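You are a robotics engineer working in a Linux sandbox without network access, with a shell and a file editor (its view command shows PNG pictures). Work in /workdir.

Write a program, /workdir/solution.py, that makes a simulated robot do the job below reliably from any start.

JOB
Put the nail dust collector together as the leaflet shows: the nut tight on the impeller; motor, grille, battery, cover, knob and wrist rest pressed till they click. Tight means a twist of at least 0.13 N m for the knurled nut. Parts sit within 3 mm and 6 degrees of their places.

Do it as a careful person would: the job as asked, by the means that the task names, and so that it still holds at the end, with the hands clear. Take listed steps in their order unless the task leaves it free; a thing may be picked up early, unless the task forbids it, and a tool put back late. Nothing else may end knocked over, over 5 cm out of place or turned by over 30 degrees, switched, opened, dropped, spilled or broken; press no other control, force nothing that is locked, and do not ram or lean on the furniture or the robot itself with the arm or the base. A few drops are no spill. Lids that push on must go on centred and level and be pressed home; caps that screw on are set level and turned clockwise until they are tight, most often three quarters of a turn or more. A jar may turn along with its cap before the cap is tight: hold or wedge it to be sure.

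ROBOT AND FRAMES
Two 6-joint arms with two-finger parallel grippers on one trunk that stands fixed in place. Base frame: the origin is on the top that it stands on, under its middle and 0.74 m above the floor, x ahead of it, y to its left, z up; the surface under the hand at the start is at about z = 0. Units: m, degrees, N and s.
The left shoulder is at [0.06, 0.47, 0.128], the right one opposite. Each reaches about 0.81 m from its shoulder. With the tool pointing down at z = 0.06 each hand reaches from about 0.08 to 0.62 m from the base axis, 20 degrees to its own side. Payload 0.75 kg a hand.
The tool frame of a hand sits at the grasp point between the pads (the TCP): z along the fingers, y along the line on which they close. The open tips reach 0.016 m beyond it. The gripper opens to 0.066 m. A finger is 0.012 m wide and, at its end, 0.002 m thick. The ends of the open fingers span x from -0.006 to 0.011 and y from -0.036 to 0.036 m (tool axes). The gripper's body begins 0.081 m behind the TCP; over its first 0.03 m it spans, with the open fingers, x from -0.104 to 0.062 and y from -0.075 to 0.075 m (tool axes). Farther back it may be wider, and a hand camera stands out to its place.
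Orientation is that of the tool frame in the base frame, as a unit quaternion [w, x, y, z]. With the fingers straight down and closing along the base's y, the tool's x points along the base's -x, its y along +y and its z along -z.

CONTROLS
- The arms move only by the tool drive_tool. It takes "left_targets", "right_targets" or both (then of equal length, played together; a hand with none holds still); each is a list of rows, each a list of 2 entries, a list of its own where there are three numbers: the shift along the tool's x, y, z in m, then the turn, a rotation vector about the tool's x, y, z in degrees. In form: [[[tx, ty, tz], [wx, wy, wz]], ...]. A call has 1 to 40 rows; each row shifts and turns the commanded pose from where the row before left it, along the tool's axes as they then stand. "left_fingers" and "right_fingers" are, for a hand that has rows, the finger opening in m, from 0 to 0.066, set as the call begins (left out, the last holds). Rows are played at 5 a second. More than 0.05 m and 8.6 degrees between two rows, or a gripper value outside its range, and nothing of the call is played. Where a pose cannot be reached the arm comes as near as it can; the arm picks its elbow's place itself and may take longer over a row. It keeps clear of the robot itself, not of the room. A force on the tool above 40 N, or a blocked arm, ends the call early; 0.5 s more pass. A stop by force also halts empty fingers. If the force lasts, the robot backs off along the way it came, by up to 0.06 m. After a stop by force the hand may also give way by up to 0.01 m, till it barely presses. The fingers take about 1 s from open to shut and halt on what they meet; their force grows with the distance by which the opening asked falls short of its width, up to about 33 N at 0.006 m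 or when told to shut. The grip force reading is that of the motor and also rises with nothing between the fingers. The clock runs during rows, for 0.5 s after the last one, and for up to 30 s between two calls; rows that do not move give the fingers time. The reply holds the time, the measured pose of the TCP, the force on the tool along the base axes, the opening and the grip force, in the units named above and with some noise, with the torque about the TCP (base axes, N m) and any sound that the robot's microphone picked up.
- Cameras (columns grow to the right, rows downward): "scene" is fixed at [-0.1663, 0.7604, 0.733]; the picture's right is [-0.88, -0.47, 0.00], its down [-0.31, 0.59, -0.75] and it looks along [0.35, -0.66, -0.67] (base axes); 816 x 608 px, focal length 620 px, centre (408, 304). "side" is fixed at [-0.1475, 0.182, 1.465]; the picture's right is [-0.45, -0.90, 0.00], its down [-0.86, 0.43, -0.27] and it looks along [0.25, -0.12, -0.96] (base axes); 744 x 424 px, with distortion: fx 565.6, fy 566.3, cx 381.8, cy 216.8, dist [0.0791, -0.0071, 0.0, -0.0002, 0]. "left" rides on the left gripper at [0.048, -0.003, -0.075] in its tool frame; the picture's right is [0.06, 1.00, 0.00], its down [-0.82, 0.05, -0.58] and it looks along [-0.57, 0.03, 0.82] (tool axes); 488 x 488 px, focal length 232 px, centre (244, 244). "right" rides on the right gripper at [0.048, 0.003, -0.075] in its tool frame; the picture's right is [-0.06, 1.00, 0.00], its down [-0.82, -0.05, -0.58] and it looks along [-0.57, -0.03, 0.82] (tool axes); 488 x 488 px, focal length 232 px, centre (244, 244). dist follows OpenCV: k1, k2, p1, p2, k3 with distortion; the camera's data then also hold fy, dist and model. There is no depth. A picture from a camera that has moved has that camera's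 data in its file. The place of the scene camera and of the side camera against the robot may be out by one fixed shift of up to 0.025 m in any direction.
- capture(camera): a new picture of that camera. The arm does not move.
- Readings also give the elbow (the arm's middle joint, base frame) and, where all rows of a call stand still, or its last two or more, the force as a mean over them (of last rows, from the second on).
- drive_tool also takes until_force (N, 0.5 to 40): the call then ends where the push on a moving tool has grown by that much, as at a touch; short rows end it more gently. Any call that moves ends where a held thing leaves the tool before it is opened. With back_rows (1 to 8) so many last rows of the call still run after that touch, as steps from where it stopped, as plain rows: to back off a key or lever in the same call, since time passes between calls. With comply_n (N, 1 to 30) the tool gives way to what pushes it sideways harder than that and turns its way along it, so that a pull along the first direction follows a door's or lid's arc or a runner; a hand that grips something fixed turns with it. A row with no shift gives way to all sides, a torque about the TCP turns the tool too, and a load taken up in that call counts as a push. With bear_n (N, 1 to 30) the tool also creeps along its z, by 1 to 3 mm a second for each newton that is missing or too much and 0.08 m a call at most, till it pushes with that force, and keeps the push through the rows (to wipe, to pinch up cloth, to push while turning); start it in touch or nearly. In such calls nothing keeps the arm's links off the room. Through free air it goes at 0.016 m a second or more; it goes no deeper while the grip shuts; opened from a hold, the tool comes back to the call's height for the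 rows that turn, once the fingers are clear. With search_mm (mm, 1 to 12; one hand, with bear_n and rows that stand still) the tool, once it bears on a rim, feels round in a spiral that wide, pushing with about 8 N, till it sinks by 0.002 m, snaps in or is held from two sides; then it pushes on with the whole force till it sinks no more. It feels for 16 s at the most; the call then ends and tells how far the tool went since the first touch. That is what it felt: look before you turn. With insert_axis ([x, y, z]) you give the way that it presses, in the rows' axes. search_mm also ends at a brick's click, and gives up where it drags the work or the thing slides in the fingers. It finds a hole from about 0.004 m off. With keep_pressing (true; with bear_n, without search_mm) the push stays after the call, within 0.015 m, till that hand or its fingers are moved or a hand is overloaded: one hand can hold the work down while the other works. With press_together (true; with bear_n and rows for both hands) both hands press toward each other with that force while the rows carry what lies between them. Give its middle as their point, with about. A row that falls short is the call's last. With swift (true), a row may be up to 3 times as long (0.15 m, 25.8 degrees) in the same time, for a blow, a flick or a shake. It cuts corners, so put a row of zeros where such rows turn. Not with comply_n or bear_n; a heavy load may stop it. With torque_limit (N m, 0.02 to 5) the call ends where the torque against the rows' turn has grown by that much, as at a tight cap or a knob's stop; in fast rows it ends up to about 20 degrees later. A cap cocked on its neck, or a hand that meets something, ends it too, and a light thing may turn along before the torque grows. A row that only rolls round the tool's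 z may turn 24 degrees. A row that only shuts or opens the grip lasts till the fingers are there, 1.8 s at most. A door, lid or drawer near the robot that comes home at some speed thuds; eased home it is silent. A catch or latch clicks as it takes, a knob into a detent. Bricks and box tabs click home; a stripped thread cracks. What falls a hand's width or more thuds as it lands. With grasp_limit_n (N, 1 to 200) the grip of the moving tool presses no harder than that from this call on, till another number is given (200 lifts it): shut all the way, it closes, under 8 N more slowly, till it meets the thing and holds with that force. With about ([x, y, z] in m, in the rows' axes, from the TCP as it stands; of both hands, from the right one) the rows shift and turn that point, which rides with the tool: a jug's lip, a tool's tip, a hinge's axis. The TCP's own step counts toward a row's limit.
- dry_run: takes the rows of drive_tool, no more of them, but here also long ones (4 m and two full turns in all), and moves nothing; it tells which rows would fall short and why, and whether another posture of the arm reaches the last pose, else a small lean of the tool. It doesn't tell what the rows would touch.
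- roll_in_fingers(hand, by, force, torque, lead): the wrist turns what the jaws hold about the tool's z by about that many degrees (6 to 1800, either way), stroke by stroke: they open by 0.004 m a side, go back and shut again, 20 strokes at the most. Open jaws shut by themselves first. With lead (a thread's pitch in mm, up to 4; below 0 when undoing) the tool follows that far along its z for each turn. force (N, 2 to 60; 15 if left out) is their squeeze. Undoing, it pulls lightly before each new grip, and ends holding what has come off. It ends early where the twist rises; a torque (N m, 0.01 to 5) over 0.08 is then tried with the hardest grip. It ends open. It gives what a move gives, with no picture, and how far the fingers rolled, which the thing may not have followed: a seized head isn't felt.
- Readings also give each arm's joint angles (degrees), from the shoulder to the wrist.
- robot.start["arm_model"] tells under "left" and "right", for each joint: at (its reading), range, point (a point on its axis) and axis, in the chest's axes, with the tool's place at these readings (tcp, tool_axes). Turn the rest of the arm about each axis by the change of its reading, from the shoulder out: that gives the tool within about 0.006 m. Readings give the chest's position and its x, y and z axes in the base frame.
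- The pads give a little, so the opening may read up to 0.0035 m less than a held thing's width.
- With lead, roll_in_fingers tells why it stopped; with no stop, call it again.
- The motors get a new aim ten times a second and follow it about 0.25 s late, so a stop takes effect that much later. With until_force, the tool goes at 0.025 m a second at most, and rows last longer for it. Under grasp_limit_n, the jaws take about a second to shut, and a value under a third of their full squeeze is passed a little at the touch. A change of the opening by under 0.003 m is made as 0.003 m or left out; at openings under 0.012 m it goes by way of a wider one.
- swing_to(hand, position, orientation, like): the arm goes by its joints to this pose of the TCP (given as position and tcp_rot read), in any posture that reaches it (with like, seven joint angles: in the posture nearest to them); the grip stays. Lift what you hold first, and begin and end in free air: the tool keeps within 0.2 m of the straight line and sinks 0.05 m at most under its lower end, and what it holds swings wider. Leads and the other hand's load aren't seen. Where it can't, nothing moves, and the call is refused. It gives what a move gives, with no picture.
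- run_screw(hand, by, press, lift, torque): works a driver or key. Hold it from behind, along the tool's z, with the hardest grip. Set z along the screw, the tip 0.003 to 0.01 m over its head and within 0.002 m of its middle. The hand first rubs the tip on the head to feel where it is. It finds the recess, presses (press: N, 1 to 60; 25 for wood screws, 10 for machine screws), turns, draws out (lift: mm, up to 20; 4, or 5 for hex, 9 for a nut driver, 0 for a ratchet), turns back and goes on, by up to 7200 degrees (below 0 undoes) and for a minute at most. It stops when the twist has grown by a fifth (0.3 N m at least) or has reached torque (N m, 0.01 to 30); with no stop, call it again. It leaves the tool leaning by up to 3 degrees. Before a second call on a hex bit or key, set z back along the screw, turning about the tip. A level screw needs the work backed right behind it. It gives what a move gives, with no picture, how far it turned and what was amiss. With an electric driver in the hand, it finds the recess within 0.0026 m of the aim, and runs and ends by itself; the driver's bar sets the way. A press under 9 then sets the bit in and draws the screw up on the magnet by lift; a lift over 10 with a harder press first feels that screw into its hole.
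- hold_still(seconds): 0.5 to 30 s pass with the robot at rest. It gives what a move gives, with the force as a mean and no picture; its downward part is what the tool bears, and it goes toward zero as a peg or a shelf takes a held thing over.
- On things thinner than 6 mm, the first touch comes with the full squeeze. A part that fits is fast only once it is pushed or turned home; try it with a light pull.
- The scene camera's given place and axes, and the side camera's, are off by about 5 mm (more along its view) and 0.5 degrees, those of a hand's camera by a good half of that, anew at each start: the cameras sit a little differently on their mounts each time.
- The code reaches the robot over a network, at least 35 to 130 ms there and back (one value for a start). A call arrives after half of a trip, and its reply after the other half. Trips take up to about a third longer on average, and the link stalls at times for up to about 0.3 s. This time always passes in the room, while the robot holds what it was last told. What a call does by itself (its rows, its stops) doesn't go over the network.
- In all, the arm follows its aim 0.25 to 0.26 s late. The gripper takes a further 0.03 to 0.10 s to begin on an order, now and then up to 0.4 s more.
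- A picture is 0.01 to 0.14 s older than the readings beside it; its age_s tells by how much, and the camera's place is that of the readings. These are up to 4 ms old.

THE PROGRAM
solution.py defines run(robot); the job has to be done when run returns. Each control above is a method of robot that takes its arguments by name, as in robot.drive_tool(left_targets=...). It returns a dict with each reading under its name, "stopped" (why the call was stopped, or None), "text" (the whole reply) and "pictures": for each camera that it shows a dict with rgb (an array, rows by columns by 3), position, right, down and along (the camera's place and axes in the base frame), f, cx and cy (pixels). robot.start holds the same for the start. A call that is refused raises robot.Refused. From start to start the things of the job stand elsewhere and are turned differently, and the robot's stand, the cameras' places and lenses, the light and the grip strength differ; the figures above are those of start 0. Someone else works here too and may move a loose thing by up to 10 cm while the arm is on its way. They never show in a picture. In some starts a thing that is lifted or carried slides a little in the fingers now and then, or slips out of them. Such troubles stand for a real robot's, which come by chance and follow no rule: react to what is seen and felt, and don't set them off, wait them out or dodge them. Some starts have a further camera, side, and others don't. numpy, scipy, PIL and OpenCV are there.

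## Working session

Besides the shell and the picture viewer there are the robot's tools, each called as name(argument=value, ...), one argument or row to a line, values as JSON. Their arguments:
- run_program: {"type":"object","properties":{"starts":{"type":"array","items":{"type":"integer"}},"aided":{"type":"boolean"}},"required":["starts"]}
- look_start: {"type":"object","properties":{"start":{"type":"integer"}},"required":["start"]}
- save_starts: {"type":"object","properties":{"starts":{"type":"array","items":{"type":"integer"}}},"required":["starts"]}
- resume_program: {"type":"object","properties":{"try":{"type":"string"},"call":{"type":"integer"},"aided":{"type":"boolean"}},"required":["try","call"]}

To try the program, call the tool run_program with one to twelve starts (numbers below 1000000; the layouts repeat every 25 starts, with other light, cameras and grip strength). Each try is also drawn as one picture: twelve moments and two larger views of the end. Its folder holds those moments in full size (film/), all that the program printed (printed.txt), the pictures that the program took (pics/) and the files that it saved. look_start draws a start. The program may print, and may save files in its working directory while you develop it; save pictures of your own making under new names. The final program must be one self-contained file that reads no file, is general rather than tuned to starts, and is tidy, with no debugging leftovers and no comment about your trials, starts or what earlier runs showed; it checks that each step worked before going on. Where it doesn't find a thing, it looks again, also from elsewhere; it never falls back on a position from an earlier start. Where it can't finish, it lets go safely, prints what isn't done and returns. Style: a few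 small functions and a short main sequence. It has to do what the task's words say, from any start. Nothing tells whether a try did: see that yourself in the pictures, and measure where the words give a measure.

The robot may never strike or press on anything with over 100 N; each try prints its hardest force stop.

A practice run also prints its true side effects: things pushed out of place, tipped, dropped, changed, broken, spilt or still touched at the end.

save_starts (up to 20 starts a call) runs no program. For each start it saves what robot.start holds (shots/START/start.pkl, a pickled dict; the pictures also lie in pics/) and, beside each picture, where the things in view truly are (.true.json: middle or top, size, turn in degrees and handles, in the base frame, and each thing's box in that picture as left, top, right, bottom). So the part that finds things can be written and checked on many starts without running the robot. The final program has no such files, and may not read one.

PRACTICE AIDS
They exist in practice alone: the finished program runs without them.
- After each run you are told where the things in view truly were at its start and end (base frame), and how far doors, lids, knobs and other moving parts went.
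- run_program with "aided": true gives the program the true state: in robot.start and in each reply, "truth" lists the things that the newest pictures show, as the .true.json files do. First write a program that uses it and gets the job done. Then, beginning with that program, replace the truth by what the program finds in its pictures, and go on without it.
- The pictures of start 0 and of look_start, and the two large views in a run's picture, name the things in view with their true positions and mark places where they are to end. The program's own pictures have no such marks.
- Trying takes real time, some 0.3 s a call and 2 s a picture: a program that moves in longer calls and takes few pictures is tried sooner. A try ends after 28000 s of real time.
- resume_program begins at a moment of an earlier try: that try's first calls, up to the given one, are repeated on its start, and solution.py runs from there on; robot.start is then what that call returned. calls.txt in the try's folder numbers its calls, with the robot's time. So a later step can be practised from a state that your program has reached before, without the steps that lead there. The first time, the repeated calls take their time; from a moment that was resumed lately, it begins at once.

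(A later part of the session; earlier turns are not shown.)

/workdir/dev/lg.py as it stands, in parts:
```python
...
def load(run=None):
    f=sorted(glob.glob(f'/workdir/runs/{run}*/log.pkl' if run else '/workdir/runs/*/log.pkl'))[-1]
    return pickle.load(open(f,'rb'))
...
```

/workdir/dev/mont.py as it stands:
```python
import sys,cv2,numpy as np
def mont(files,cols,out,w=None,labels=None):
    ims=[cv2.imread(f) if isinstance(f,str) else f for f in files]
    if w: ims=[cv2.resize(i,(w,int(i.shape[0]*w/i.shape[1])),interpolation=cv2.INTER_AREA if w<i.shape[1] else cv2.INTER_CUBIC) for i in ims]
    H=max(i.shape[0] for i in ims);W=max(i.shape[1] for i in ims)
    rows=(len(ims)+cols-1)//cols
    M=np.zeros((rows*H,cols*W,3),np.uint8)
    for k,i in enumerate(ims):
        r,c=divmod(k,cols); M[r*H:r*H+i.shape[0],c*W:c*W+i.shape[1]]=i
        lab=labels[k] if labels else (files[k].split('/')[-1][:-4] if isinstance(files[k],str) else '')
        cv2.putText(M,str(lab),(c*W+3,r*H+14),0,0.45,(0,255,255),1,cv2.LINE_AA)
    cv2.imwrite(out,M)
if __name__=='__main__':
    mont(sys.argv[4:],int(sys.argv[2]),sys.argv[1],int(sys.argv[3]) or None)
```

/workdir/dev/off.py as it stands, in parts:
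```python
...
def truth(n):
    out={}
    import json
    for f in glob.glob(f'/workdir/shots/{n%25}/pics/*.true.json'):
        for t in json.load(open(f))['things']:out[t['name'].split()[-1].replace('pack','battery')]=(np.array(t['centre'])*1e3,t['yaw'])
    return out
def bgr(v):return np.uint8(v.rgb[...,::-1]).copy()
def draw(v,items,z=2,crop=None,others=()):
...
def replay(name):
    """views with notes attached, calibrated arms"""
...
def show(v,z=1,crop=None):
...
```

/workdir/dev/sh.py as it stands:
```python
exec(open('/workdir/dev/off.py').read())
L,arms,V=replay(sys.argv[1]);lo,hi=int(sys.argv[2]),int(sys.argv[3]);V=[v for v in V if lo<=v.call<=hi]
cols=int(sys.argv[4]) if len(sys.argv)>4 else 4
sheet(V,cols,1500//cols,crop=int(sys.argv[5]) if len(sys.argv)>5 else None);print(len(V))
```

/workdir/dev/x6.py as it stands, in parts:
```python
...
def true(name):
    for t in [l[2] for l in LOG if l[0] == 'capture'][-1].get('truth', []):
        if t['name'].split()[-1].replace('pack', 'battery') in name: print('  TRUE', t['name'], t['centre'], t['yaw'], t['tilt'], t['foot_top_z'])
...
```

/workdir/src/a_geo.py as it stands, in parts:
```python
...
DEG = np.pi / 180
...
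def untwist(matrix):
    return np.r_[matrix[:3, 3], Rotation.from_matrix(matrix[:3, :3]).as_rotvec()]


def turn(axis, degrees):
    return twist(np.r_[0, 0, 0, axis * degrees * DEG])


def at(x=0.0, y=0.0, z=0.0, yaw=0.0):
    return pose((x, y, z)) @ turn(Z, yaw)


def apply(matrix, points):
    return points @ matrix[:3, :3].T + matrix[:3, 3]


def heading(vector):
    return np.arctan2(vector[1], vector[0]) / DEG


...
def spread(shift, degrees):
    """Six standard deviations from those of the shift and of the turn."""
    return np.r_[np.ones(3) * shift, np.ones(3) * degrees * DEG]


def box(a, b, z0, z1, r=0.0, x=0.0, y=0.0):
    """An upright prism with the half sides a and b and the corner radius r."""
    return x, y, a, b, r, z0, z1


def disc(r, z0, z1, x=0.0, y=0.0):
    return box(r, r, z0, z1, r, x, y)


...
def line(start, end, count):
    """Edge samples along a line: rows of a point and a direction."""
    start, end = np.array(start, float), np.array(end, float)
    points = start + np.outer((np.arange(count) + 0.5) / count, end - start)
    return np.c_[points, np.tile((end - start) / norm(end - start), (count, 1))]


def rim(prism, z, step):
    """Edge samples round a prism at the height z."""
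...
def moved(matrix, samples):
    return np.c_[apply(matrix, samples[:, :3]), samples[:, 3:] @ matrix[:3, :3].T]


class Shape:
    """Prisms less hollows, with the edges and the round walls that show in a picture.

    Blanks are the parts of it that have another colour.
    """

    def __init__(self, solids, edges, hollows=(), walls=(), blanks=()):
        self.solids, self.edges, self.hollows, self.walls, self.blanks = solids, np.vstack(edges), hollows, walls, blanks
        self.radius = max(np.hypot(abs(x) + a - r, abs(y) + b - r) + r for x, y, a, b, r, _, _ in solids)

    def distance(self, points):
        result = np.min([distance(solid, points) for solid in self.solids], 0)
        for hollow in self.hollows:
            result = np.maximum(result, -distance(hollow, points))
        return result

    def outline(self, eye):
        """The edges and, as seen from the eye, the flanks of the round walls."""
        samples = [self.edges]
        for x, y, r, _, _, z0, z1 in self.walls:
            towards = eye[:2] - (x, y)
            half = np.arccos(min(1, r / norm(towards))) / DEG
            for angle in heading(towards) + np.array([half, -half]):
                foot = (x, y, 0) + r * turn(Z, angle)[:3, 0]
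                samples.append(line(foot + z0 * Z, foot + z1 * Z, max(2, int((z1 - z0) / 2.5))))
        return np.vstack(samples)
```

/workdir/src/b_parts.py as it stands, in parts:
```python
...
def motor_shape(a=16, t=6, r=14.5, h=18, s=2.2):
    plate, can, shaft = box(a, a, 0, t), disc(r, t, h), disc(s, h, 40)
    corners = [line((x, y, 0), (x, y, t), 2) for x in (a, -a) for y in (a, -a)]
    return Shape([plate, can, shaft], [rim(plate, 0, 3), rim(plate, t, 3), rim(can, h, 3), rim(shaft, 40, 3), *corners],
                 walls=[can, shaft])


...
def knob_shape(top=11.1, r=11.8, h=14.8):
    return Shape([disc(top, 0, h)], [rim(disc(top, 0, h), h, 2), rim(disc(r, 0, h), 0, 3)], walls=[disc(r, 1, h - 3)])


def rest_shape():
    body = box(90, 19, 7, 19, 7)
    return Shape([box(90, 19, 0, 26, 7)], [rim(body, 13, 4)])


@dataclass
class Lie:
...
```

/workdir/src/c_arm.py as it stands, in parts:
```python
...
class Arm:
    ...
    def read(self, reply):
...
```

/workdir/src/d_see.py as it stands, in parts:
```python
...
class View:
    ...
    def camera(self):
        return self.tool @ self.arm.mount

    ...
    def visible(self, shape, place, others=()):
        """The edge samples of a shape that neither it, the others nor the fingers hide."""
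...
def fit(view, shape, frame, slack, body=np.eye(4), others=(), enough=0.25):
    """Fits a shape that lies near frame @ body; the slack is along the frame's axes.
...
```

View /workdir/runs/014_start0/film.png

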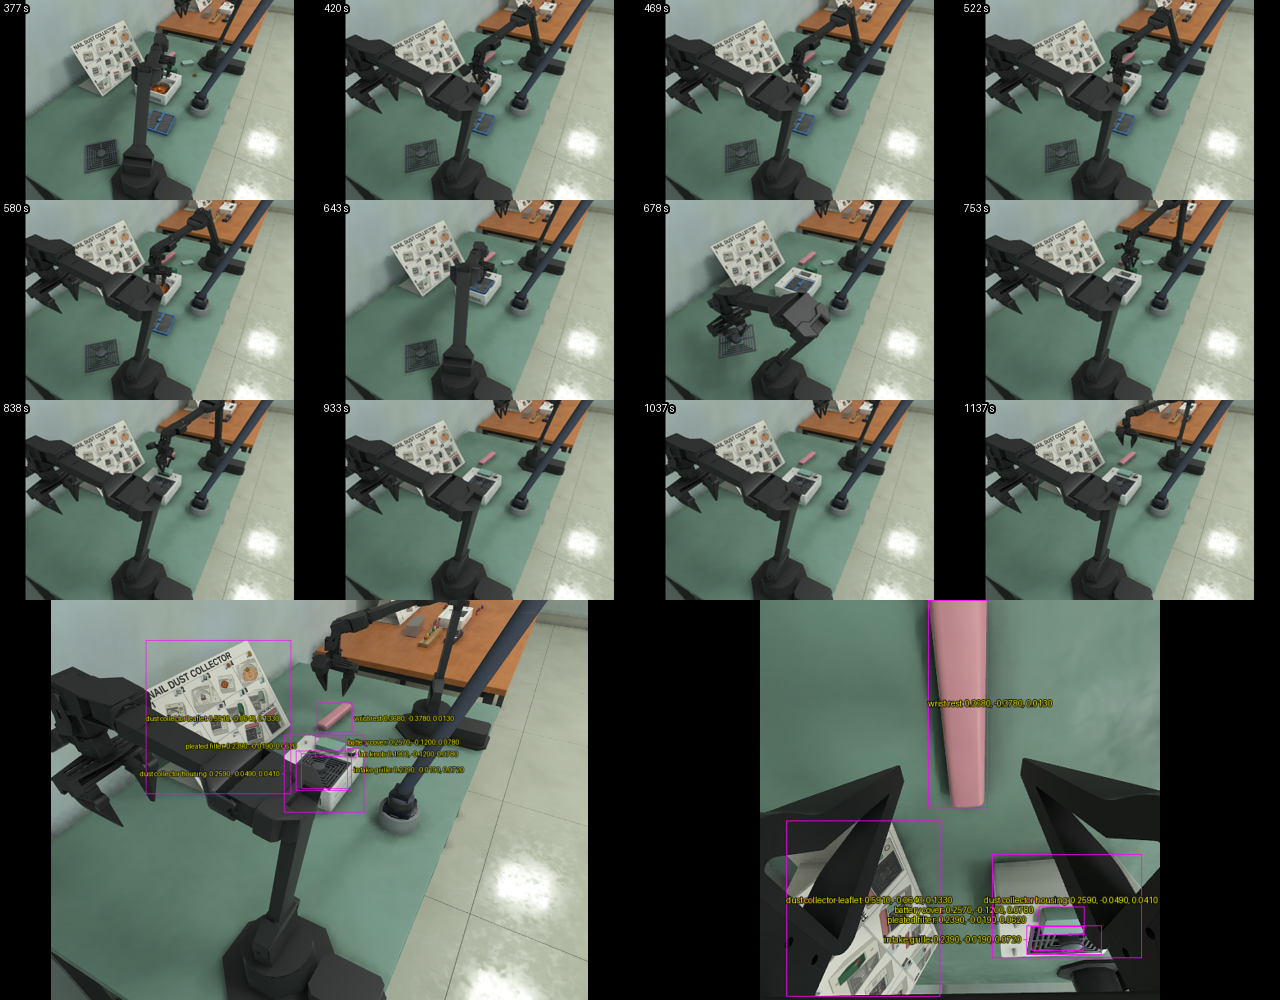

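```bash
cd /workdir; python dev/sh.py 014_start0 216 400 5; cat > dev/t18.py <<'E'
exec(open('/workdir/dev/off.py').read())
L,arms,V=replay('014_start0')
for a in arms.values():
    T=a.tool0;print(a.side,'roll axis in tool',apply(inv(T),a.pivots[5]),T[:3,:3].T@a.axes[5], 'offset',a.offset/DEG)
m=[l[1] for l in L if l[0]=='note' and l[1]['tag']=='resume'][0]['mark']
print(m['arms'][1]['grip'])
for v in V:
    if 'load' in v.notes:
        n=v.notes['load'];print(v.call,n['name'],untwist(inv(n['prior'])@n['grip'])/spread(1,1),n['grip'][:3,3],round(n['match'],2),round(n['opening'],1))
E
python dev/t18.py
```

```text
43
left roll axis in tool [  0.05  -0.03 -95.03] [-0. -0. -1.] offset [ 0.78  0.29 -0.1  -1.56 -0.02 -1.36]
right roll axis in tool [ -0.02   0.05 -95.02] [0. 0. 1.] offset [ 0.51  0.3   0.3  -1.44  0.    4.24]
[[-0.49 -0.87 -0.01  1.57]
 [-0.87  0.49  0.01 -0.21]
 [ 0.    0.01 -1.   19.93]
 [ 0.    0.    0.    1.  ]]
285 filter [ 0.26 -1.16  0.79 -0.63 -0.29 -0.19] [ 1.48  0.02 29.72] 0.82 16.4
287 filter [ 0.1  -0.38 -4.9  -0.59 -0.29  2.46] [ 1.06  0.05 34.61] 0.82 16.4
289 filter [ 0.    0.08  0.    0.02 -0.08  0.01] [ 1.13  0.07 34.61] 0.84 16.4
292 filter [ 0.03  0.02 -0.17  0.17 -0.03 -0.02] [ 1.14  0.11 34.78] 0.87 16.4
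303 filter [-0.86  0.99  0.77  2.43  1.93  0.07] [ 2.31 -0.53 34.04] 0.82 16.4
322 grille [-0.04 -0.14  0.24  0.01 -0.37  0.16] [ 2.9  -0.11 22.51] 0.56 32.8
324 grille [ 0.09 -0.14 -0.27 -0.   -0.19 -0.02] [ 2.73 -0.1  22.78] 0.71 32.8
326 grille [-0.06  0.09  0.07  0.09  0.1  -0.1 ] [ 2.84 -0.11 22.71] 0.68 32.8
328 grille [ 0.03 -0.01 -0.05 -0.04 -0.07  0.03] [ 2.82 -0.09 22.76] 0.77 32.8
340 grille [-0.   -0.01 -0.01  0.01 -0.   -0.01] [ 2.82 -0.1  22.77] 0.76 32.8
362 battery [-0.23  0.1   0.19  0.03 -1.11  0.  ] [ 2.41 -0.12 48.11] 0.72 37.6
364 battery [ 2.88  0.01 -0.34  0.03 -0.38  0.97] [ 5.3  -0.13 48.4 ] 0.23 0.0
372 battery [-0.72  0.17  0.39  0.06 -0.85  0.01] [ 1.16 -0.26 48.55] 0.73 37.6
374 battery [ 0.73 -0.04  0.7   0.03  0.19 -0.09] [ 1.88 -0.22 47.84] 0.94 37.6
376 battery [ 0.1  -0.1   0.02 -0.08 -0.16  0.09] [ 1.98 -0.12 47.83] 0.9 37.6
379 battery [ 0.03  0.02  0.16  0.03 -0.02 -0.07] [ 2.   -0.14 47.67] 0.96 37.6
385 battery [-0.16  0.02 -0.1   0.02  0.16  0.  ] [ 1.84 -0.16 47.77] 0.97 37.6
404 cover [ 0.43  0.06  0.59  0.05  0.28 -0.14] [ 4.49  0.06 19.75] 0.95 44.4
406 cover [ 0.03  0.03  0.02 -0.07 -0.11 -0.01] [ 4.46  0.08 19.73] 0.82 44.4
408 cover [-0.1  -0.1   0.05 -0.    0.19  0.01] [ 4.56 -0.02 19.69] 0.92 44.4
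410 cover [-0.01  0.04  0.01  0.09  0.04  0.09] [ 4.57  0.02 19.68] 0.92 44.4
420 cover [ 0.1  -0.07 -0.22  0.11 -0.34  0.03] [ 4.48 -0.05 19.9 ] 0.87 44.4
439 knob [-0.02 -0.28 -0.16  0.84 -0.08  0.03] [ 3.84 -0.07 19.58] 0.89 22.4
441 knob [ 0.15  0.27 -0.43  0.51  0.02  0.05] [ 3.54 -0.15 20.01] 0.73 22.4
443 knob [-0.21 -0.09  0.3  -0.34  0.05 -0.06] [ 3.69  0.03 19.72] 0.72 22.4
448 knob [ 0.12  0.03 -0.07  0.24 -0.06  0.04] [ 3.63 -0.07 19.79] 0.76 22.4
452 knob [-0.01  0.06 -0.14 -0.3   0.07 -0.01] [ 3.57 -0.05 19.92] 0.73 22.4
```

View /workdir/dev/m.png

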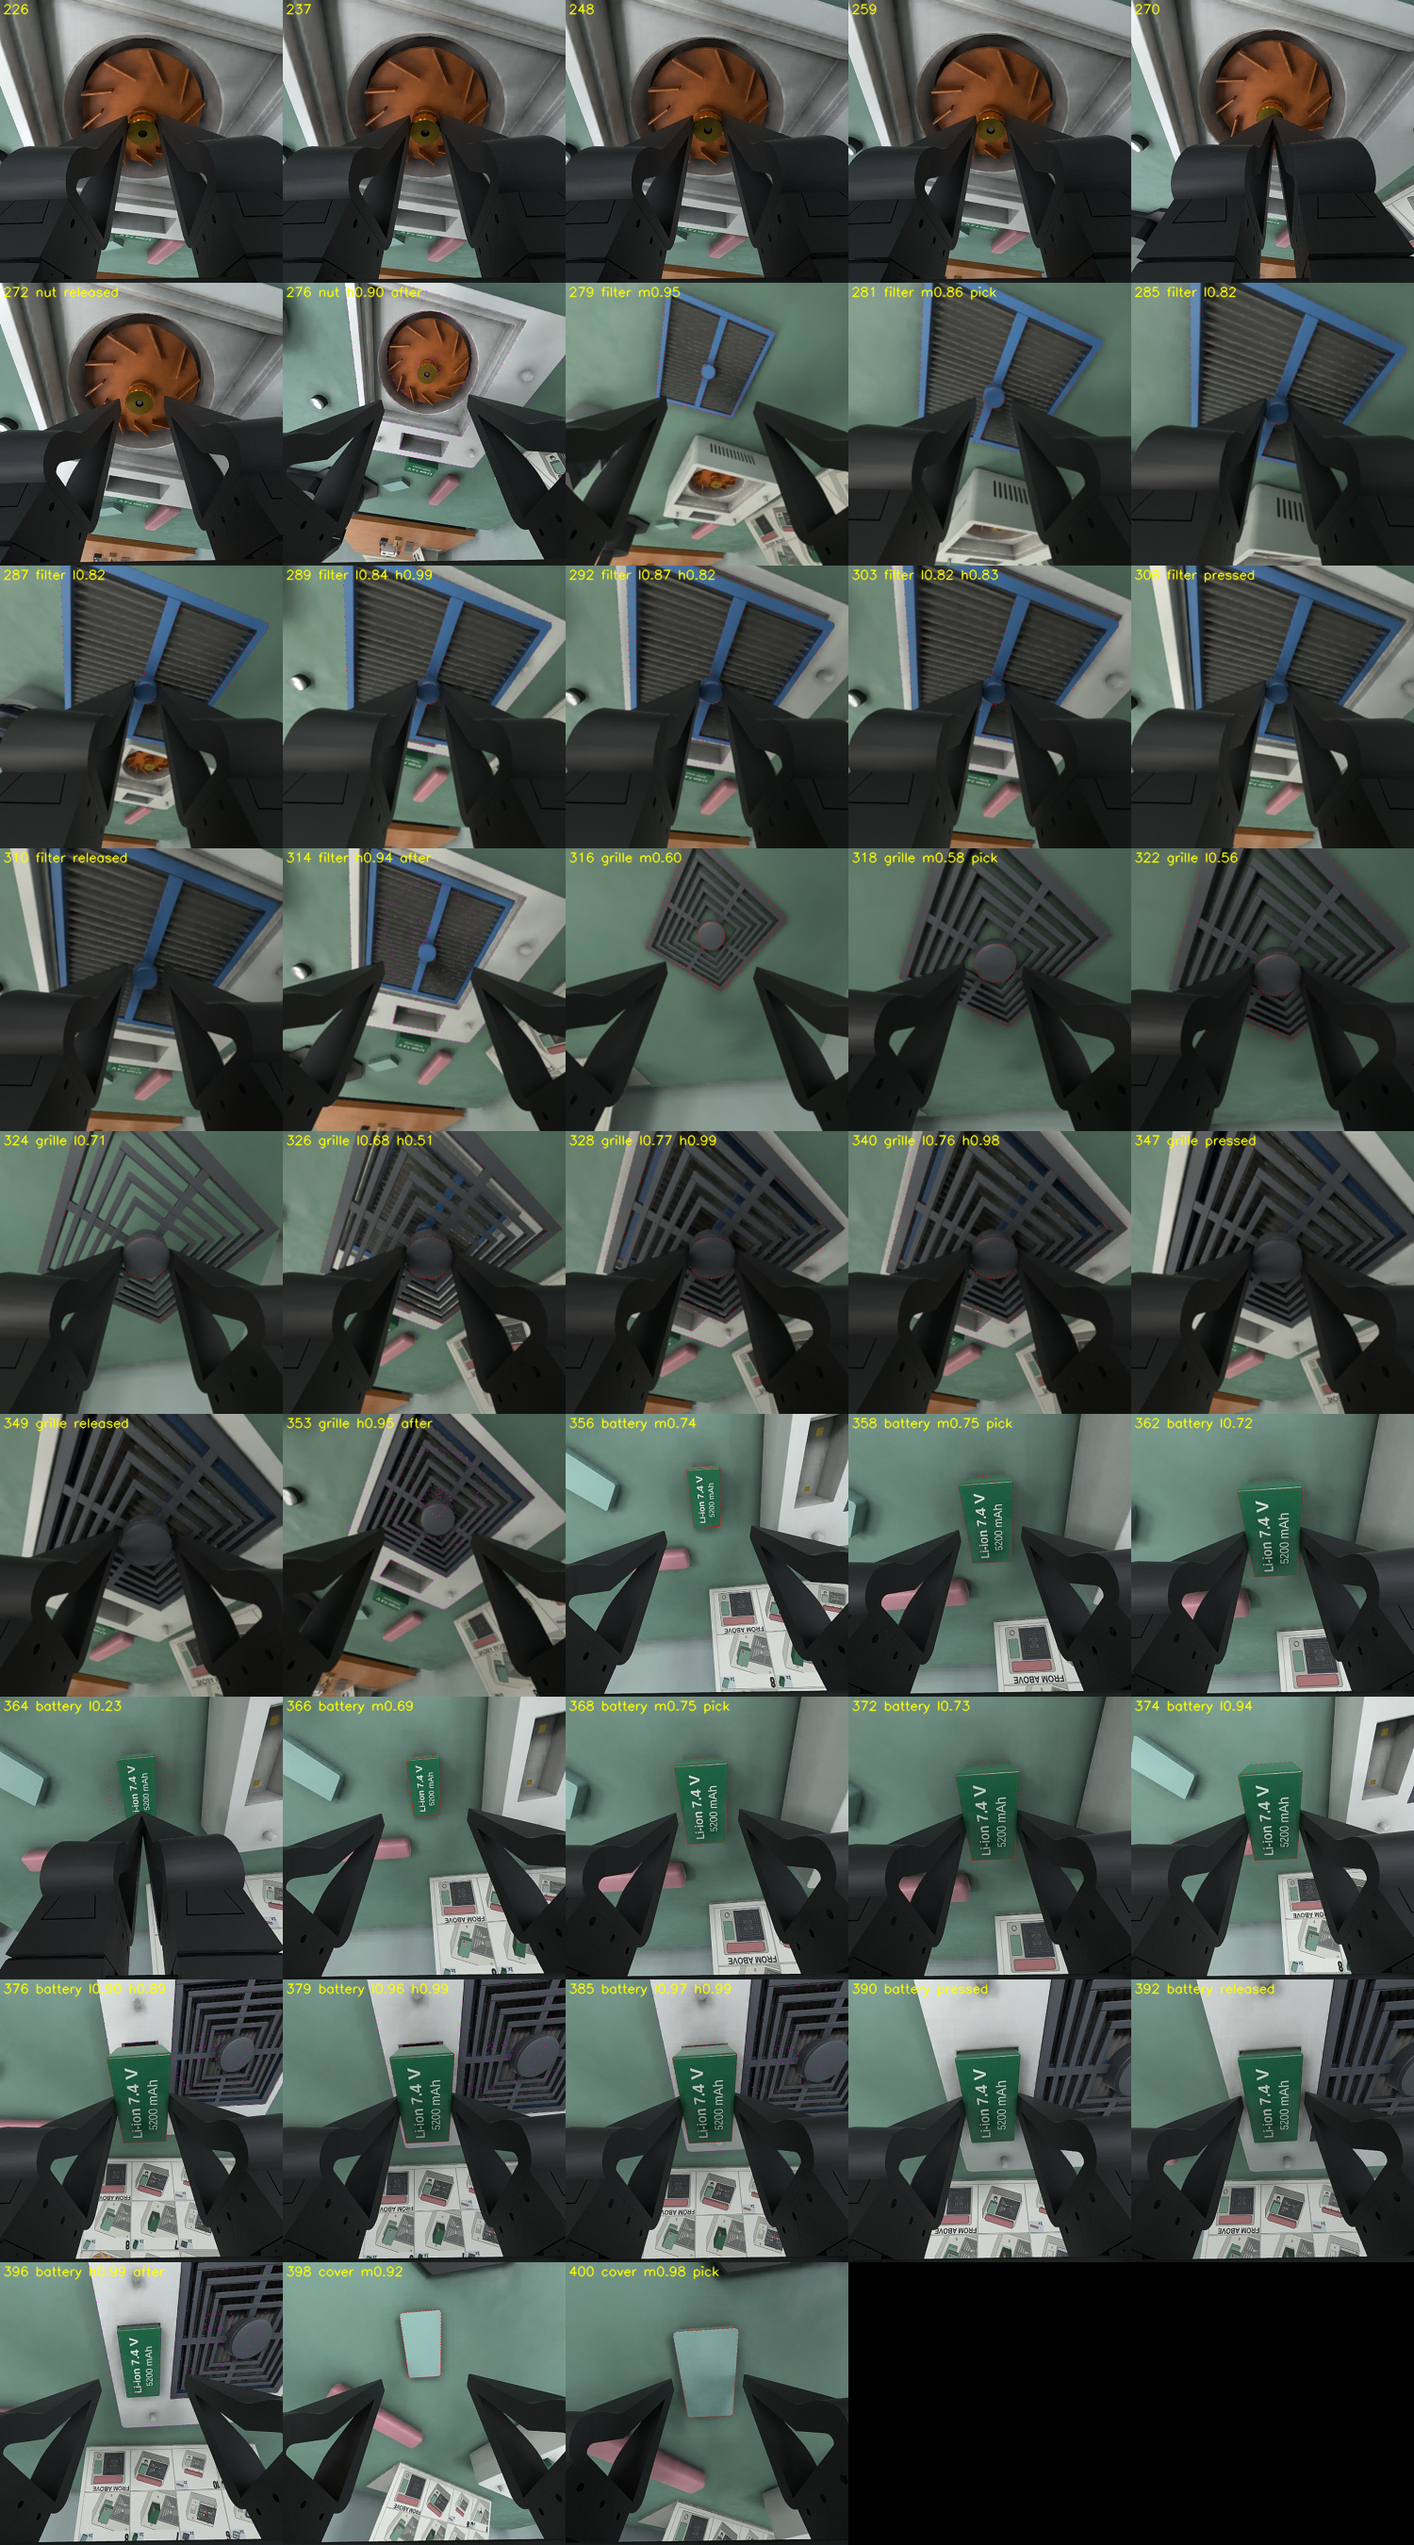

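```bash
cd /workdir; cat > dev/t19.py <<'E'
exec(open('/workdir/dev/off.py').read())
L,arms,V=replay('014_start0')
W=[v for v in V if 'measure' in v.notes and v.name=='rest'];print([(v.call,round(v.notes['measure']['match'],2)) for v in W])
ims=[cv2.resize(bgr(W[0]),None,fx=2,fy=2,interpolation=cv2.INTER_CUBIC),show(W[0],2)[0]]
for c in (398,404):
    v=[v for v in V if v.call==c][0];ims.append(cv2.resize(bgr(v)[244:488,0:244],None,fx=4,fy=4,interpolation=cv2.INTER_CUBIC))
mont(ims,2,'/workdir/dev/m.png',760)
E
python dev/t19.py; python - <<'E'
import json,glob
for f in glob.glob('/workdir/shots/0/pics/*scene.true.json'):
    for t in json.load(open(f))['things']:print(t)
E
```

```text
[(466, 0.0), (494, 0.0), (522, 0.0), (550, 0.0), (578, 0.0)]
{'name': 'fan impeller', 'centre': [0.333, 0.19, 0.006], 'size': [0.104, 0.104, 0.012], 'yaw': -176.0, 'tilt': 0, 'foot_top_z': [0.0, 0.012], 'box': [269, 316, 309, 362]}
{'name': 'pleated filter', 'centre': [0.137, 0.173, 0.013], 'size': [0.125, 0.125, 0.026], 'yaw': -84.0, 'tilt': 0, 'foot_top_z': [0.0, 0.026], 'box': [355, 333, 457, 414]}
{'name': 'fan motor', 'centre': [0.18, -0.3, 0.015], 'size': [0.032, 0.032, 0.04], 'yaw': -82.0, 'tilt': 95, 'foot_top_z': [-0.003, 0.032], 'box': [484, 208, 501, 226]}
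{'name': 'knurled nut', 'centre': [0.128, -0.285, 0.005], 'size': [0.024, 0.024, 0.009], 'yaw': -142.0, 'tilt': 0, 'foot_top_z': [0.0, 0.009], 'box': [509, 224, 521, 233]}
{'name': 'intake grille', 'centre': [0.265, 0.444, 0.009], 'size': [0.133, 0.133, 0.017], 'yaw': 43.0, 'tilt': 0, 'foot_top_z': [0.0, 0.017], 'box': [181, 422, 286, 526]}
{'name': 'battery pack', 'centre': [0.273, -0.235, 0.021], 'size': [0.038, 0.07, 0.042], 'yaw': 82.0, 'tilt': 0, 'foot_top_z': [0.0, 0.042], 'box': [423, 198, 461, 225]}
{'name': 'battery cover', 'centre': [0.222, -0.394, 0.008], 'size': [0.045, 0.077, 0.016], 'yaw': -48.0, 'tilt': 0, 'foot_top_z': [0.0, 0.016], 'box': [473, 181, 513, 202]}
{'name': 'fan knob', 'centre': [0.059, -0.129, 0.008], 'size': [0.024, 0.024, 0.016], 'yaw': 172.0, 'tilt': 0, 'foot_top_z': [0.0, 0.016], 'box': [513, 272, 527, 286]}
{'name': 'wrist rest', 'centre': [0.368, -0.378, 0.013], 'size': [0.18, 0.038, 0.026], 'yaw': -95.0, 'tilt': 0, 'foot_top_z': [0.0, 0.026], 'box': [404, 156, 457, 200]}
{'name': 'dust collector housing', 'centre': [0.26, -0.05, 0.041], 'size': [0.21, 0.19, 0.081], 'yaw': -90.0, 'tilt': 0, 'foot_top_z': [0.0, 0.081], 'box': [341, 204, 475, 321]}
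{'name': 'dust collector leaflet', 'centre': [0.591, -0.064, 0.133], 'size': [0.42, 0.193, 0.265], 'yaw': -93.0, 'tilt': 0, 'foot_top_z': [0.0, 0.265], 'box': [135, 64, 364, 295]}
```

View /workdir/dev/m.png

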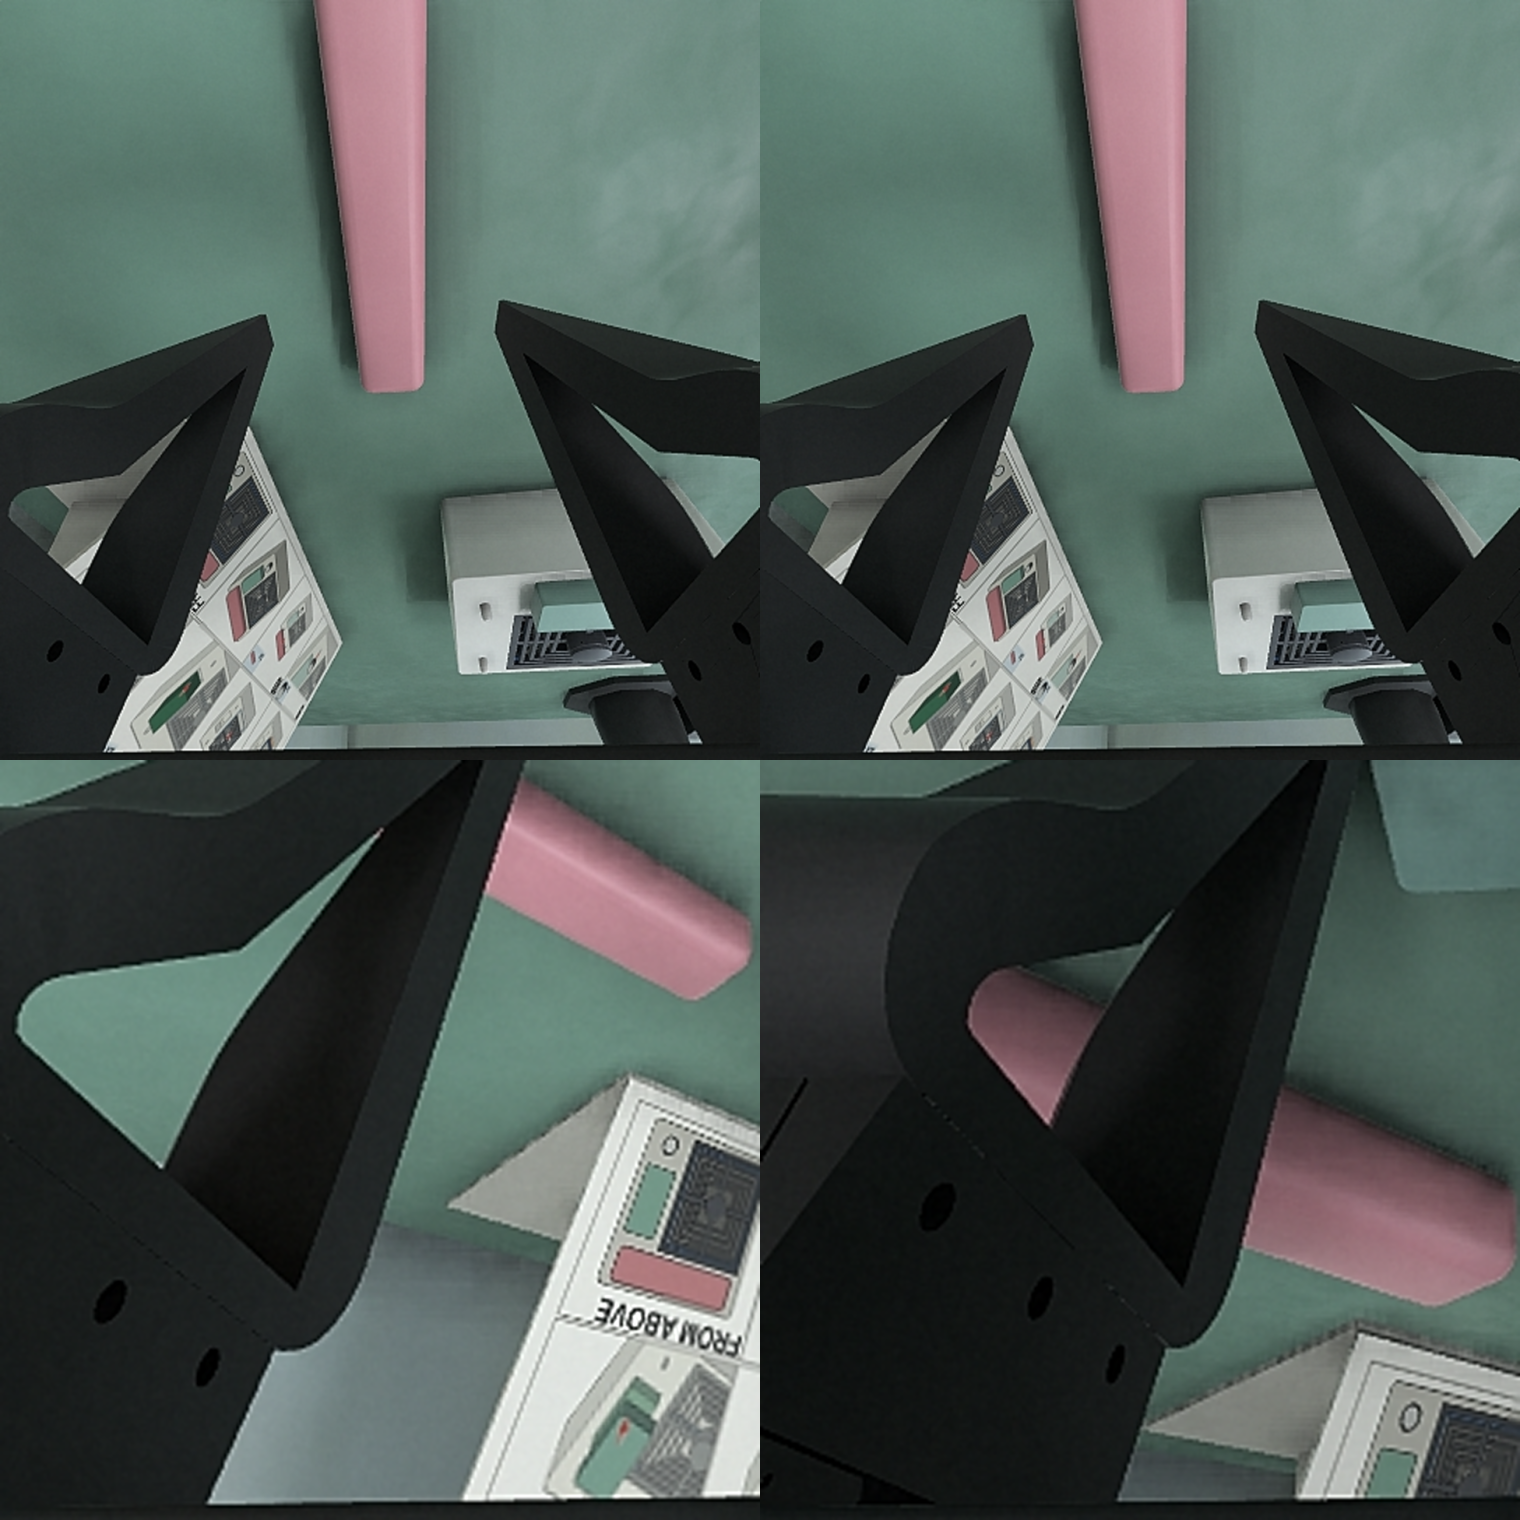

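```bash
cd /workdir; cat > dev/t20.py <<'E'
exec(open('/workdir/dev/off.py').read())
L=pickle.load(open('runs/014_start0/log.pkl','rb'));seen=0
for n,kw,r in L[1:]:
    if r and n=='drive_tool' and any(k in kw for k in('bear_n','until_force')) and seen<3:
        seen+=1;print({k:v for k,v in kw.items() if 'targets' not in k},list(r.keys()) if seen==1 else '');print('\n'.join(l for l in r['text'].split('\n') if not l.startswith(('left','right','chest'))),'\n')
for run in('010_start0','011_start0','012_start0','013_start0'):
    L=pickle.load(open(f'runs/{run}/log.pkl','rb'));out=[]
    for n,kw,r in L[1:]:
        if r and 'heard' in r.get('text',''):out.append(r['text'].split('heard')[1].split('\n')[0])
        if r and n=='capture':
            for t in r.get('truth') or []:
                if 'motor' in t['name'] and abs(t['centre'][0]-.24)<.01 and t['centre'][2]<.035:
                    s=f"{t['centre'][2]}/{t['foot_top_z']}/{t['tilt']}"
                    if not out or out[-1]!=s:out.append(s)
    print(run,out)
E
python dev/t20.py
```

```text
{'bear_n': 6, 'search_mm': 3, 'insert_axis': [-0.008029269749385478, -0.00048543991466223067, 0.9999676470643342]} ['stopped', 'text', 'time', 'left_position', 'left_tcp_rot', 'left_ft_force', 'left_mean force', 'left_wrist_torque', 'left_width', 'left_grip_force', 'left_joint angles', 'left_elbow', 'right_position', 'right_tcp_rot', 'right_ft_force', 'right_mean force', 'right_wrist_torque', 'right_width', 'right_grip_force', 'right_joint angles', 'right_elbow', "left joints allow a turn about the tool's z of", 'the left tool went since the first touch', 'chest position', 'chest axes', 'stopped in row 10 (left hand)', 'truth', 'pictures']
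time: 720.6
the left tool went since the first touch: [0.0001, 0.0002, -0.0053]
stopped in row 10 (left hand): it sank and bears again, or is held from two sides; the commanded pose is now the measured one 

{'bear_n': 30, 'insert_axis': [-0.005674557256157206, 0.028091253452360417, 0.999589256084429]} 
time: 726.0
heard: snap 

{'until_force': 0.5} 
time: 727.0
stopped in row 1 (left hand): the force on the tool changed by as much as was asked; the commanded pose now lies on the row's line, as far along as the tool got 

010_start0 []
011_start0 []
012_start0 [': snap', '0.026/[0.006, 0.046]/0', ': pop', '0.027/[0.007, 0.048]/1', '0.027/[0.007, 0.047]/0', '0.027/[0.007, 0.047]/1', '0.029/[0.006, 0.052]/14', ': snap', '0.029/[0.006, 0.052]/14']
013_start0 ['0.027/[0.007, 0.047]/0']
```

```bash
cd /workdir; cat runs/012_start0/printed.txt | cut -c1-230 | head -60; cat > dev/t20.py <<'E'
exec(open('/workdir/dev/off.py').read())
L=pickle.load(open(f'runs/012_start0/log.pkl','rb'));k=0
for n,kw,r in L[1:]:
    if n=='note':continue
    k+=1
    if 'heard' in r.get('text',''):print(k,{k:v for k,v in kw.items() if 'targets' not in k},repr(r.get('heard')),r['text'].split('chest axes')[1][50:300])
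    if n=='capture':
        for t in r.get('truth') or []:
            if 'motor' in t['name'] and abs(t['centre'][0]-.24)<.01 and t['centre'][2]<.045:print(k,t['centre'],t['foot_top_z'],t['tilt'])
E
python dev/t20.py
```

```text
motor right 3.7 True
settled 5 t=222 [0.2 0.1 0.8] [-0.3 -0.  -0.2] F [ 0.8  2.3 -0.6] o=28.8
seen t=222 [0.6 0.3 0.5] [ 0.6 -0.1  0.8] F [ 0.8  2.3 -0.6] o=28.8
settled 4 t=231 [0.1 0.1 0.6] [ 0.1  0.2 -0.1] F [0.9 1.7 0. ] o=28.8
seen t=231 [-0.5  0.2  0.6] [ 0.5  0.7 -1.8] F [0.9 1.7 0. ] o=28.8
start t=254 [-1.4 -1.3 -9.1] [-0.2  0.3 -0.1] F [-0.1  2.1 -0.2] o=28.8
search t=263 [-1.2 -1.9  4.9] [-2.1  0.9 -0.7] F [-0.9 -1.3 -1.8] o=28.8 the right tool went since the first touch: [-0.001, -0.0016, -0.0093] heard: snap stopped in row 10 (right hand): it sank and bears again, or is held from tw
still t=264 [-1.2 -1.9  4.9] [-2.1  0.9 -0.7] F [-0.1 -1.3 -1.3] o=28.8
retreat err [1.01 2.38 5.43]
  TRUE fan motor [0.24, -0.02, 0.026] 90.0 0 [0.006, 0.046]
  TRUE dust collector housing [0.26, -0.05, 0.041] -90.0 0 [0.0, 0.081]
impeller left 0.4 True
settled 12 t=324 [-0.2  1.5  0.2] [0.2 0.3 0.5] F [ 0.6 -2.2  0. ] o=22.4
seen t=324 [-0.1  1.8  0.5] [0.  0.4 0.3] F [ 0.6 -2.2  0. ] o=22.4
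settled 2 t=329 [0.3 0.2 0.9] [0.3 0.1 0.3] F [-1.8  2.2 -0.6] o=22.4
seen t=329 [0.6 0.6 1. ] [1.8 0.5 0.3] F [-1.8  2.2 -0.6] o=22.4
start t=355 [ -1.5   1.1 -28.1] [ 0.4 -0.3 -0.1] F [-0.7  0.1  0.1] o=22.4
search t=366 [ 1.3  0.7 -0.5] [ 1.5  0.6 -0.1] F [0.3 1.2 3.1] o=22.4 the left tool went since the first touch: [-0.0038, 0.0025, -0.0208] heard: pop stopped in row 10 (left hand): it sank and bears again, or is held from two side
still t=368 [ 1.2  0.7 -0.6] [ 1.5  0.6 -0.1] F [-0.7  1.9  0.1] o=22.4
retreat err [ 1.45 -1.97  6.2 ]
  TRUE fan impeller [0.239, -0.02, 0.031] 155.0 0 [0.025, 0.037]
  TRUE dust collector housing [0.26, -0.05, 0.041] -90.0 0 [0.0, 0.081]
nut right 1.6 True
settled 8 t=420 [ 0.3 -0.1  1.1] [-0.2  0.  -0.2] F [-2.5 -5.  -1.4] o=22.4
seen t=420 [-0.2  0.1  1.2] [-0.2  0.  -0.3] F [-2.5 -5.  -1.4] o=22.4
settled 6 t=434 [ 0.2  0.2 -0.8] [ 0.1  0.4 -0. ] F [-2.9 -4.5 -0.4] o=22.4
seen t=434 [ 0.2  0.  -1.1] [-0.   0.4 -0. ] F [-2.9 -4.5 -0.4] o=22.4
start t=443 [ -0.8  -1.1 -12.5] [ 0.3 -0.1 -0.2] F [1.6 5.6 0.2] o=22.4
search t=460 [-0.5 -1.1 -4.7] [-1.3  0.8 -0.5] F [3.3 9.9 7.6] o=22.4 the right tool went since the first touch: [-0.0021, -0.0028, -0.0044]
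still t=462 [-0.6 -0.9 -4.7] [-1.3  0.8 -0.7] F [2.6 9.5 8.4] o=22.4
roll t=525 [ 1.6 -5.6  1.5] [  1.9  -1.1 146.9] F [0.5 3.  0.1] o=65.8 fingers rolled: 190.0 strokes: 4
roll t=601 [ -3.5  -5.1 -15.9] [  0.4  -0.4 146.3] F [-2.3 -4.6  0. ] o=65.6 fingers rolled: 181.0 strokes: 3
roll t=701 [-2.1 -6.7  2.7] [  2.9   0.6 170.1] F [-1.7 -2.4  0.3] o=65.6 fingers rolled: 132.0 strokes: 4
retreat err [0.09 2.14 7.79]
  TRUE knurled nut [0.237, -0.02, 0.048] -103.0 14 [0.04, 0.056]
  TRUE dust collector housing [0.26, -0.05, 0.041] -90.0 0 [0.0, 0.081]
filter left 0.3 True
no housing
settled 4 t=751 [0.1 0.1 1.1] [-0.2 -0.1  0.3] F [-0.3  2.9 -0.6] o=16.2
no housing
seen t=751 [0.  0.1 1.3] [-0.4 -0.1  0.2] F [-0.3  2.9 -0.6] o=16.2
settled 5 t=762 [-0.1 -0.4 -1.2] [ 0.1 -0.2  0.3] F [-2.6  5.3 -1.8] o=16.2
no housing
seen t=762 [ 0.1 -0.3 -1.9] [-0.2 -0.8  0.1] F [-2.6  5.3 -1.8] o=16.2
start t=771 [ -0.8  -1.1 -20.9] [-0.1  0.  -0.2] F [-1.   2.4 -1.7] o=16.2
search t=782 [ -1.4  -1.  -12.4] [-0.9  2.4  0.7] F [ 0.  -0.5  2.2] o=16.4 the left tool went since the first touch: [-0.0014, 0.0021, -0.0055] stopped in row 10 (left hand): it sank and bears again, or is held from two sides; th
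still t=783 [ -1.4  -1.  -12.6] [-0.8  2.3  0.7] F [-0.3 -0.3  1.5] o=16.4
retreat err [ 1.   -1.07  5.11]
  TRUE pleated filter [0.243, -0.02, 0.069] -90.0 7 [0.048, 0.09]
  TRUE dust collector housing [0.26, -0.05, 0.041] -90.0 0 [0.0, 0.081]
grille left 0.3 True
no housing
settled 12 t=847 [-0.9  2.6 -0.9] [ 0.3  0.  -0.2] F [ 0.3 -0.7  1.9] o=33.0
seen t=847 [-1.9  3.9 -1.2] [ 0.7  0.4 -0.2] F [ 0.3 -0.7  1.9] o=33.0
settled 5 t=859 [-0.4  0.2  0.1] [-0.   0.3  0.2] F [-0.8 -1.1  1.9] o=33.0
seen t=859 [-0.4  0.3  0.3] [0.4 0.4 0.3] F [-0.8 -1.1  1.9] o=33.0
start t=861 [ -0.8  -1.2 -13.2] [0.  0.4 0.1] F [-1.9  5.2 -0.2] o=32.8
search t=879 [ 0.5 -0.2 -5.1] [2.6 3.1 0.1] F [  6.2 -17.2   7.3] o=33.0 the left tool went since the first touch: [-0.0034, 0.0027, -0.0025]
still t=880 [ 0.5 -0.3 -5.1] [2.6 3.1 0.1] F [  5.9 -16.1   7.8] o=33.0
retreat err [ 6.37 -9.37 15.12]
18 [0.239, -0.021, 0.043] [0.023, 0.064] 2
23 [0.24, -0.021, 0.037] [0.016, 0.059] 3
34 {'bear_n': 28, 'search_mm': 4, 'insert_axis': [0.046865004536009856, -0.010976688521690555, 0.9988409200963572]} 'snap' 0]]
heard: snap
stopped in row 10 (right hand): it sank and bears again, or is held from two sides; the commanded pose is now the measured one
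36 [0.24, -0.02, 0.026] [0.006, 0.046] 0
38 [0.24, -0.02, 0.026] [0.006, 0.046] 0
42 [0.24, -0.02, 0.026] [0.006, 0.046] 0
45 [0.24, -0.02, 0.026] [0.006, 0.046] 0
47 [0.24, -0.02, 0.026] [0.006, 0.046] 0
50 [0.24, -0.02, 0.026] [0.006, 0.046] 0
52 [0.24, -0.02, 0.026] [0.006, 0.046] 0
54 [0.24, -0.02, 0.026] [0.006, 0.046] 0
67 [0.24, -0.02, 0.026] [0.006, 0.046] 0
70 [0.24, -0.02, 0.026] [0.006, 0.046] 0
83 {'bear_n': 6, 'search_mm': 4, 'insert_axis': [-0.031150961600019192, -0.0013579874927899802, 0.9995137685201559]} 'pop' 0]]
heard: pop
stopped in row 10 (left hand): it sank and bears again, or is held from two sides; the commanded pose is now the measured one
85 [0.24, -0.02, 0.027] [0.007, 0.048] 1
87 [0.24, -0.02, 0.027] [0.007, 0.047] 0
91 [0.24, -0.02, 0.027] [0.007, 0.047] 0
94 [0.24, -0.02, 0.027] [0.007, 0.047] 0
96 [0.24, -0.02, 0.027] [0.007, 0.047] 0
99 [0.24, -0.02, 0.027] [0.007, 0.047] 0
101 [0.24, -0.02, 0.027] [0.007, 0.047] 0
103 [0.24, -0.02, 0.027] [0.007, 0.047] 0
112 [0.24, -0.02, 0.027] [0.007, 0.047] 0
119 [0.24, -0.02, 0.027] [0.007, 0.047] 0
126 [0.24, -0.021, 0.027] [0.007, 0.047] 1
131 [0.242, -0.02, 0.029] [0.006, 0.052] 14
135 [0.242, -0.02, 0.029] [0.006, 0.052] 14
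138 [0.242, -0.02, 0.029] [0.006, 0.052] 14
140 [0.242, -0.02, 0.029] [0.006, 0.052] 14
146 [0.242, -0.02, 0.029] [0.006, 0.052] 14
148 [0.242, -0.02, 0.029] [0.006, 0.052] 14
150 [0.242, -0.02, 0.029] [0.006, 0.052] 14
155 [0.242, -0.02, 0.029] [0.006, 0.052] 14
161 [0.242, -0.02, 0.029] [0.006, 0.052] 14
168 [0.242, -0.02, 0.029] [0.006, 0.052] 14
170 [0.242, -0.02, 0.029] [0.006, 0.052] 14
174 [0.242, -0.02, 0.029] [0.006, 0.052] 14
177 [0.242, -0.02, 0.029] [0.006, 0.052] 14
179 [0.242, -0.02, 0.029] [0.006, 0.052] 14
184 [0.242, -0.02, 0.029] [0.006, 0.052] 14
186 [0.242, -0.02, 0.029] [0.006, 0.052] 14
188 [0.242, -0.02, 0.029] [0.006, 0.052] 14
201 [0.242, -0.02, 0.029] [0.006, 0.052] 14
207 [0.242, -0.02, 0.029] [0.006, 0.052] 14
211 [0.242, -0.02, 0.029] [0.006, 0.052] 14
213 [0.242, -0.02, 0.029] [0.006, 0.052] 14
217 [0.241, -0.017, 0.029] [0.006, 0.052] 14
220 [0.241, -0.017, 0.029] [0.006, 0.052] 14
222 [0.241, -0.017, 0.029] [0.006, 0.052] 14
226 [0.241, -0.017, 0.029] [0.006, 0.052] 14
228 [0.241, -0.017, 0.029] [0.006, 0.052] 14
230 [0.241, -0.017, 0.029] [0.006, 0.052] 14
240 [0.241, -0.017, 0.029] [0.006, 0.052] 14
245 [0.241, -0.017, 0.029] [0.006, 0.052] 14
254 [0.241, -0.017, 0.029] [0.006, 0.052] 14
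256 [0.241, -0.017, 0.029] [0.006, 0.052] 14
266 {'bear_n': 28, 'insert_axis': [0.016573581128194938, 0.000708616135597843, 0.9998623976686788]} 'snap' 03, 0.0001, 1.0]]
heard: snap
269 [0.241, -0.017, 0.029] [0.006, 0.052] 14
271 [0.241, -0.017, 0.029] [0.006, 0.052] 14
273 [0.241, -0.017, 0.029] [0.006, 0.052] 14
```

```bash
cd /workdir; python - <<'E'
import re
p='src/a_geo.py';s=open(p).read()
old=s[s.index('    def outline(self, eye):'):]
new='''    def outline(self, eye):
        """The edges and, as seen from the eye, the flanks of the round walls."""
        samples = [self.edges]
        for (x, y, r, _, _, z0, z1), frame in self.walls:
            towards = apply(inv(frame), eye)[:2] - (x, y)
            half = np.arccos(min(1, r / norm(towards))) / DEG
            for angle in heading(towards) + np.array([half, -half]):
                foot = (x, y, 0) + r * turn(Z, angle)[:3, 0]
                samples.append(moved(frame, line(foot + z0 * Z, foot + z1 * Z, int(np.clip((z1 - z0) / 2.5, 2, 30)))))
        return np.vstack(samples)
'''
s=s.replace(old,new)
s=s.replace('''    Blanks are the parts of it that have another colour.''','''    Each wall is a disc and the frame that it stands in. Blanks are parts of another colour.''')
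open(p,'w').write(s)
p='src/b_parts.py';s=open(p).read()
s=s.replace('walls=[can, shaft])','walls=[(can, at()), (shaft, at())])').replace('walls=[disc(r, 1, h - 3)])','walls=[(disc(r, 1, h - 3), at())])')
old=s[s.index('def rest_shape'):s.index('@dataclass')]
new='''def rest_shape(a=90, b=19, h=26, r=8.0):
    lying, section = turn(Y, 90), box(h / 2, b, 0, 0, r, -h / 2)
    ends = [moved(lying, rim(section, x, 2)) for x in (a, -a)]
    feet = [line((-a, y, 0), (a, y, 0), 20) for y in (b, -b)]
    return Shape([box(a, b, 0, h - r), box(a, b - r, 0, h)], [*(end[end[:, 2] > r] for end in ends), *feet],
                 walls=[(disc(r, -a, a, r - h, y), lying) for y in (b - r, r - b)])


'''
s=s.replace(old,new)
open(p,'w').write(s)
E
cat > dev/t21.py <<'E'
exec(open('/workdir/dev/off.py').read())
ims=[];labs=[]
L,arms,V=replay('014_start0');c,yaw=truth(0)['rest'];T=at(c[0],c[1],0,yaw);sh=rest_shape()
W=[]
for v in V:
    if len(v.visible(sh,T))>50 and norm(v.camera[:3,3]-T[:3,3])<330:
        p,m=fit(v,sh,T,spread((3,3,2),(.7,.7,2)));W.append((norm(v.camera[:3,3]-T[:3,3]),v,p,m))
W.sort(key=lambda w:w[0]);print(len(W))
last=None
for d,v,p,m in W:
    if last is not None and norm(v.camera[:3,3]-last)<25:continue
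    last=v.camera[:3,3];ims.append(draw(v,[(sh,p)],4,60));labs.append(f'{v.call} {d:.0f} {m:.2f}')
mont(ims[:9],3,'/workdir/dev/m.png',500,labs)
E
python dev/t21.py
```

```text
8
```

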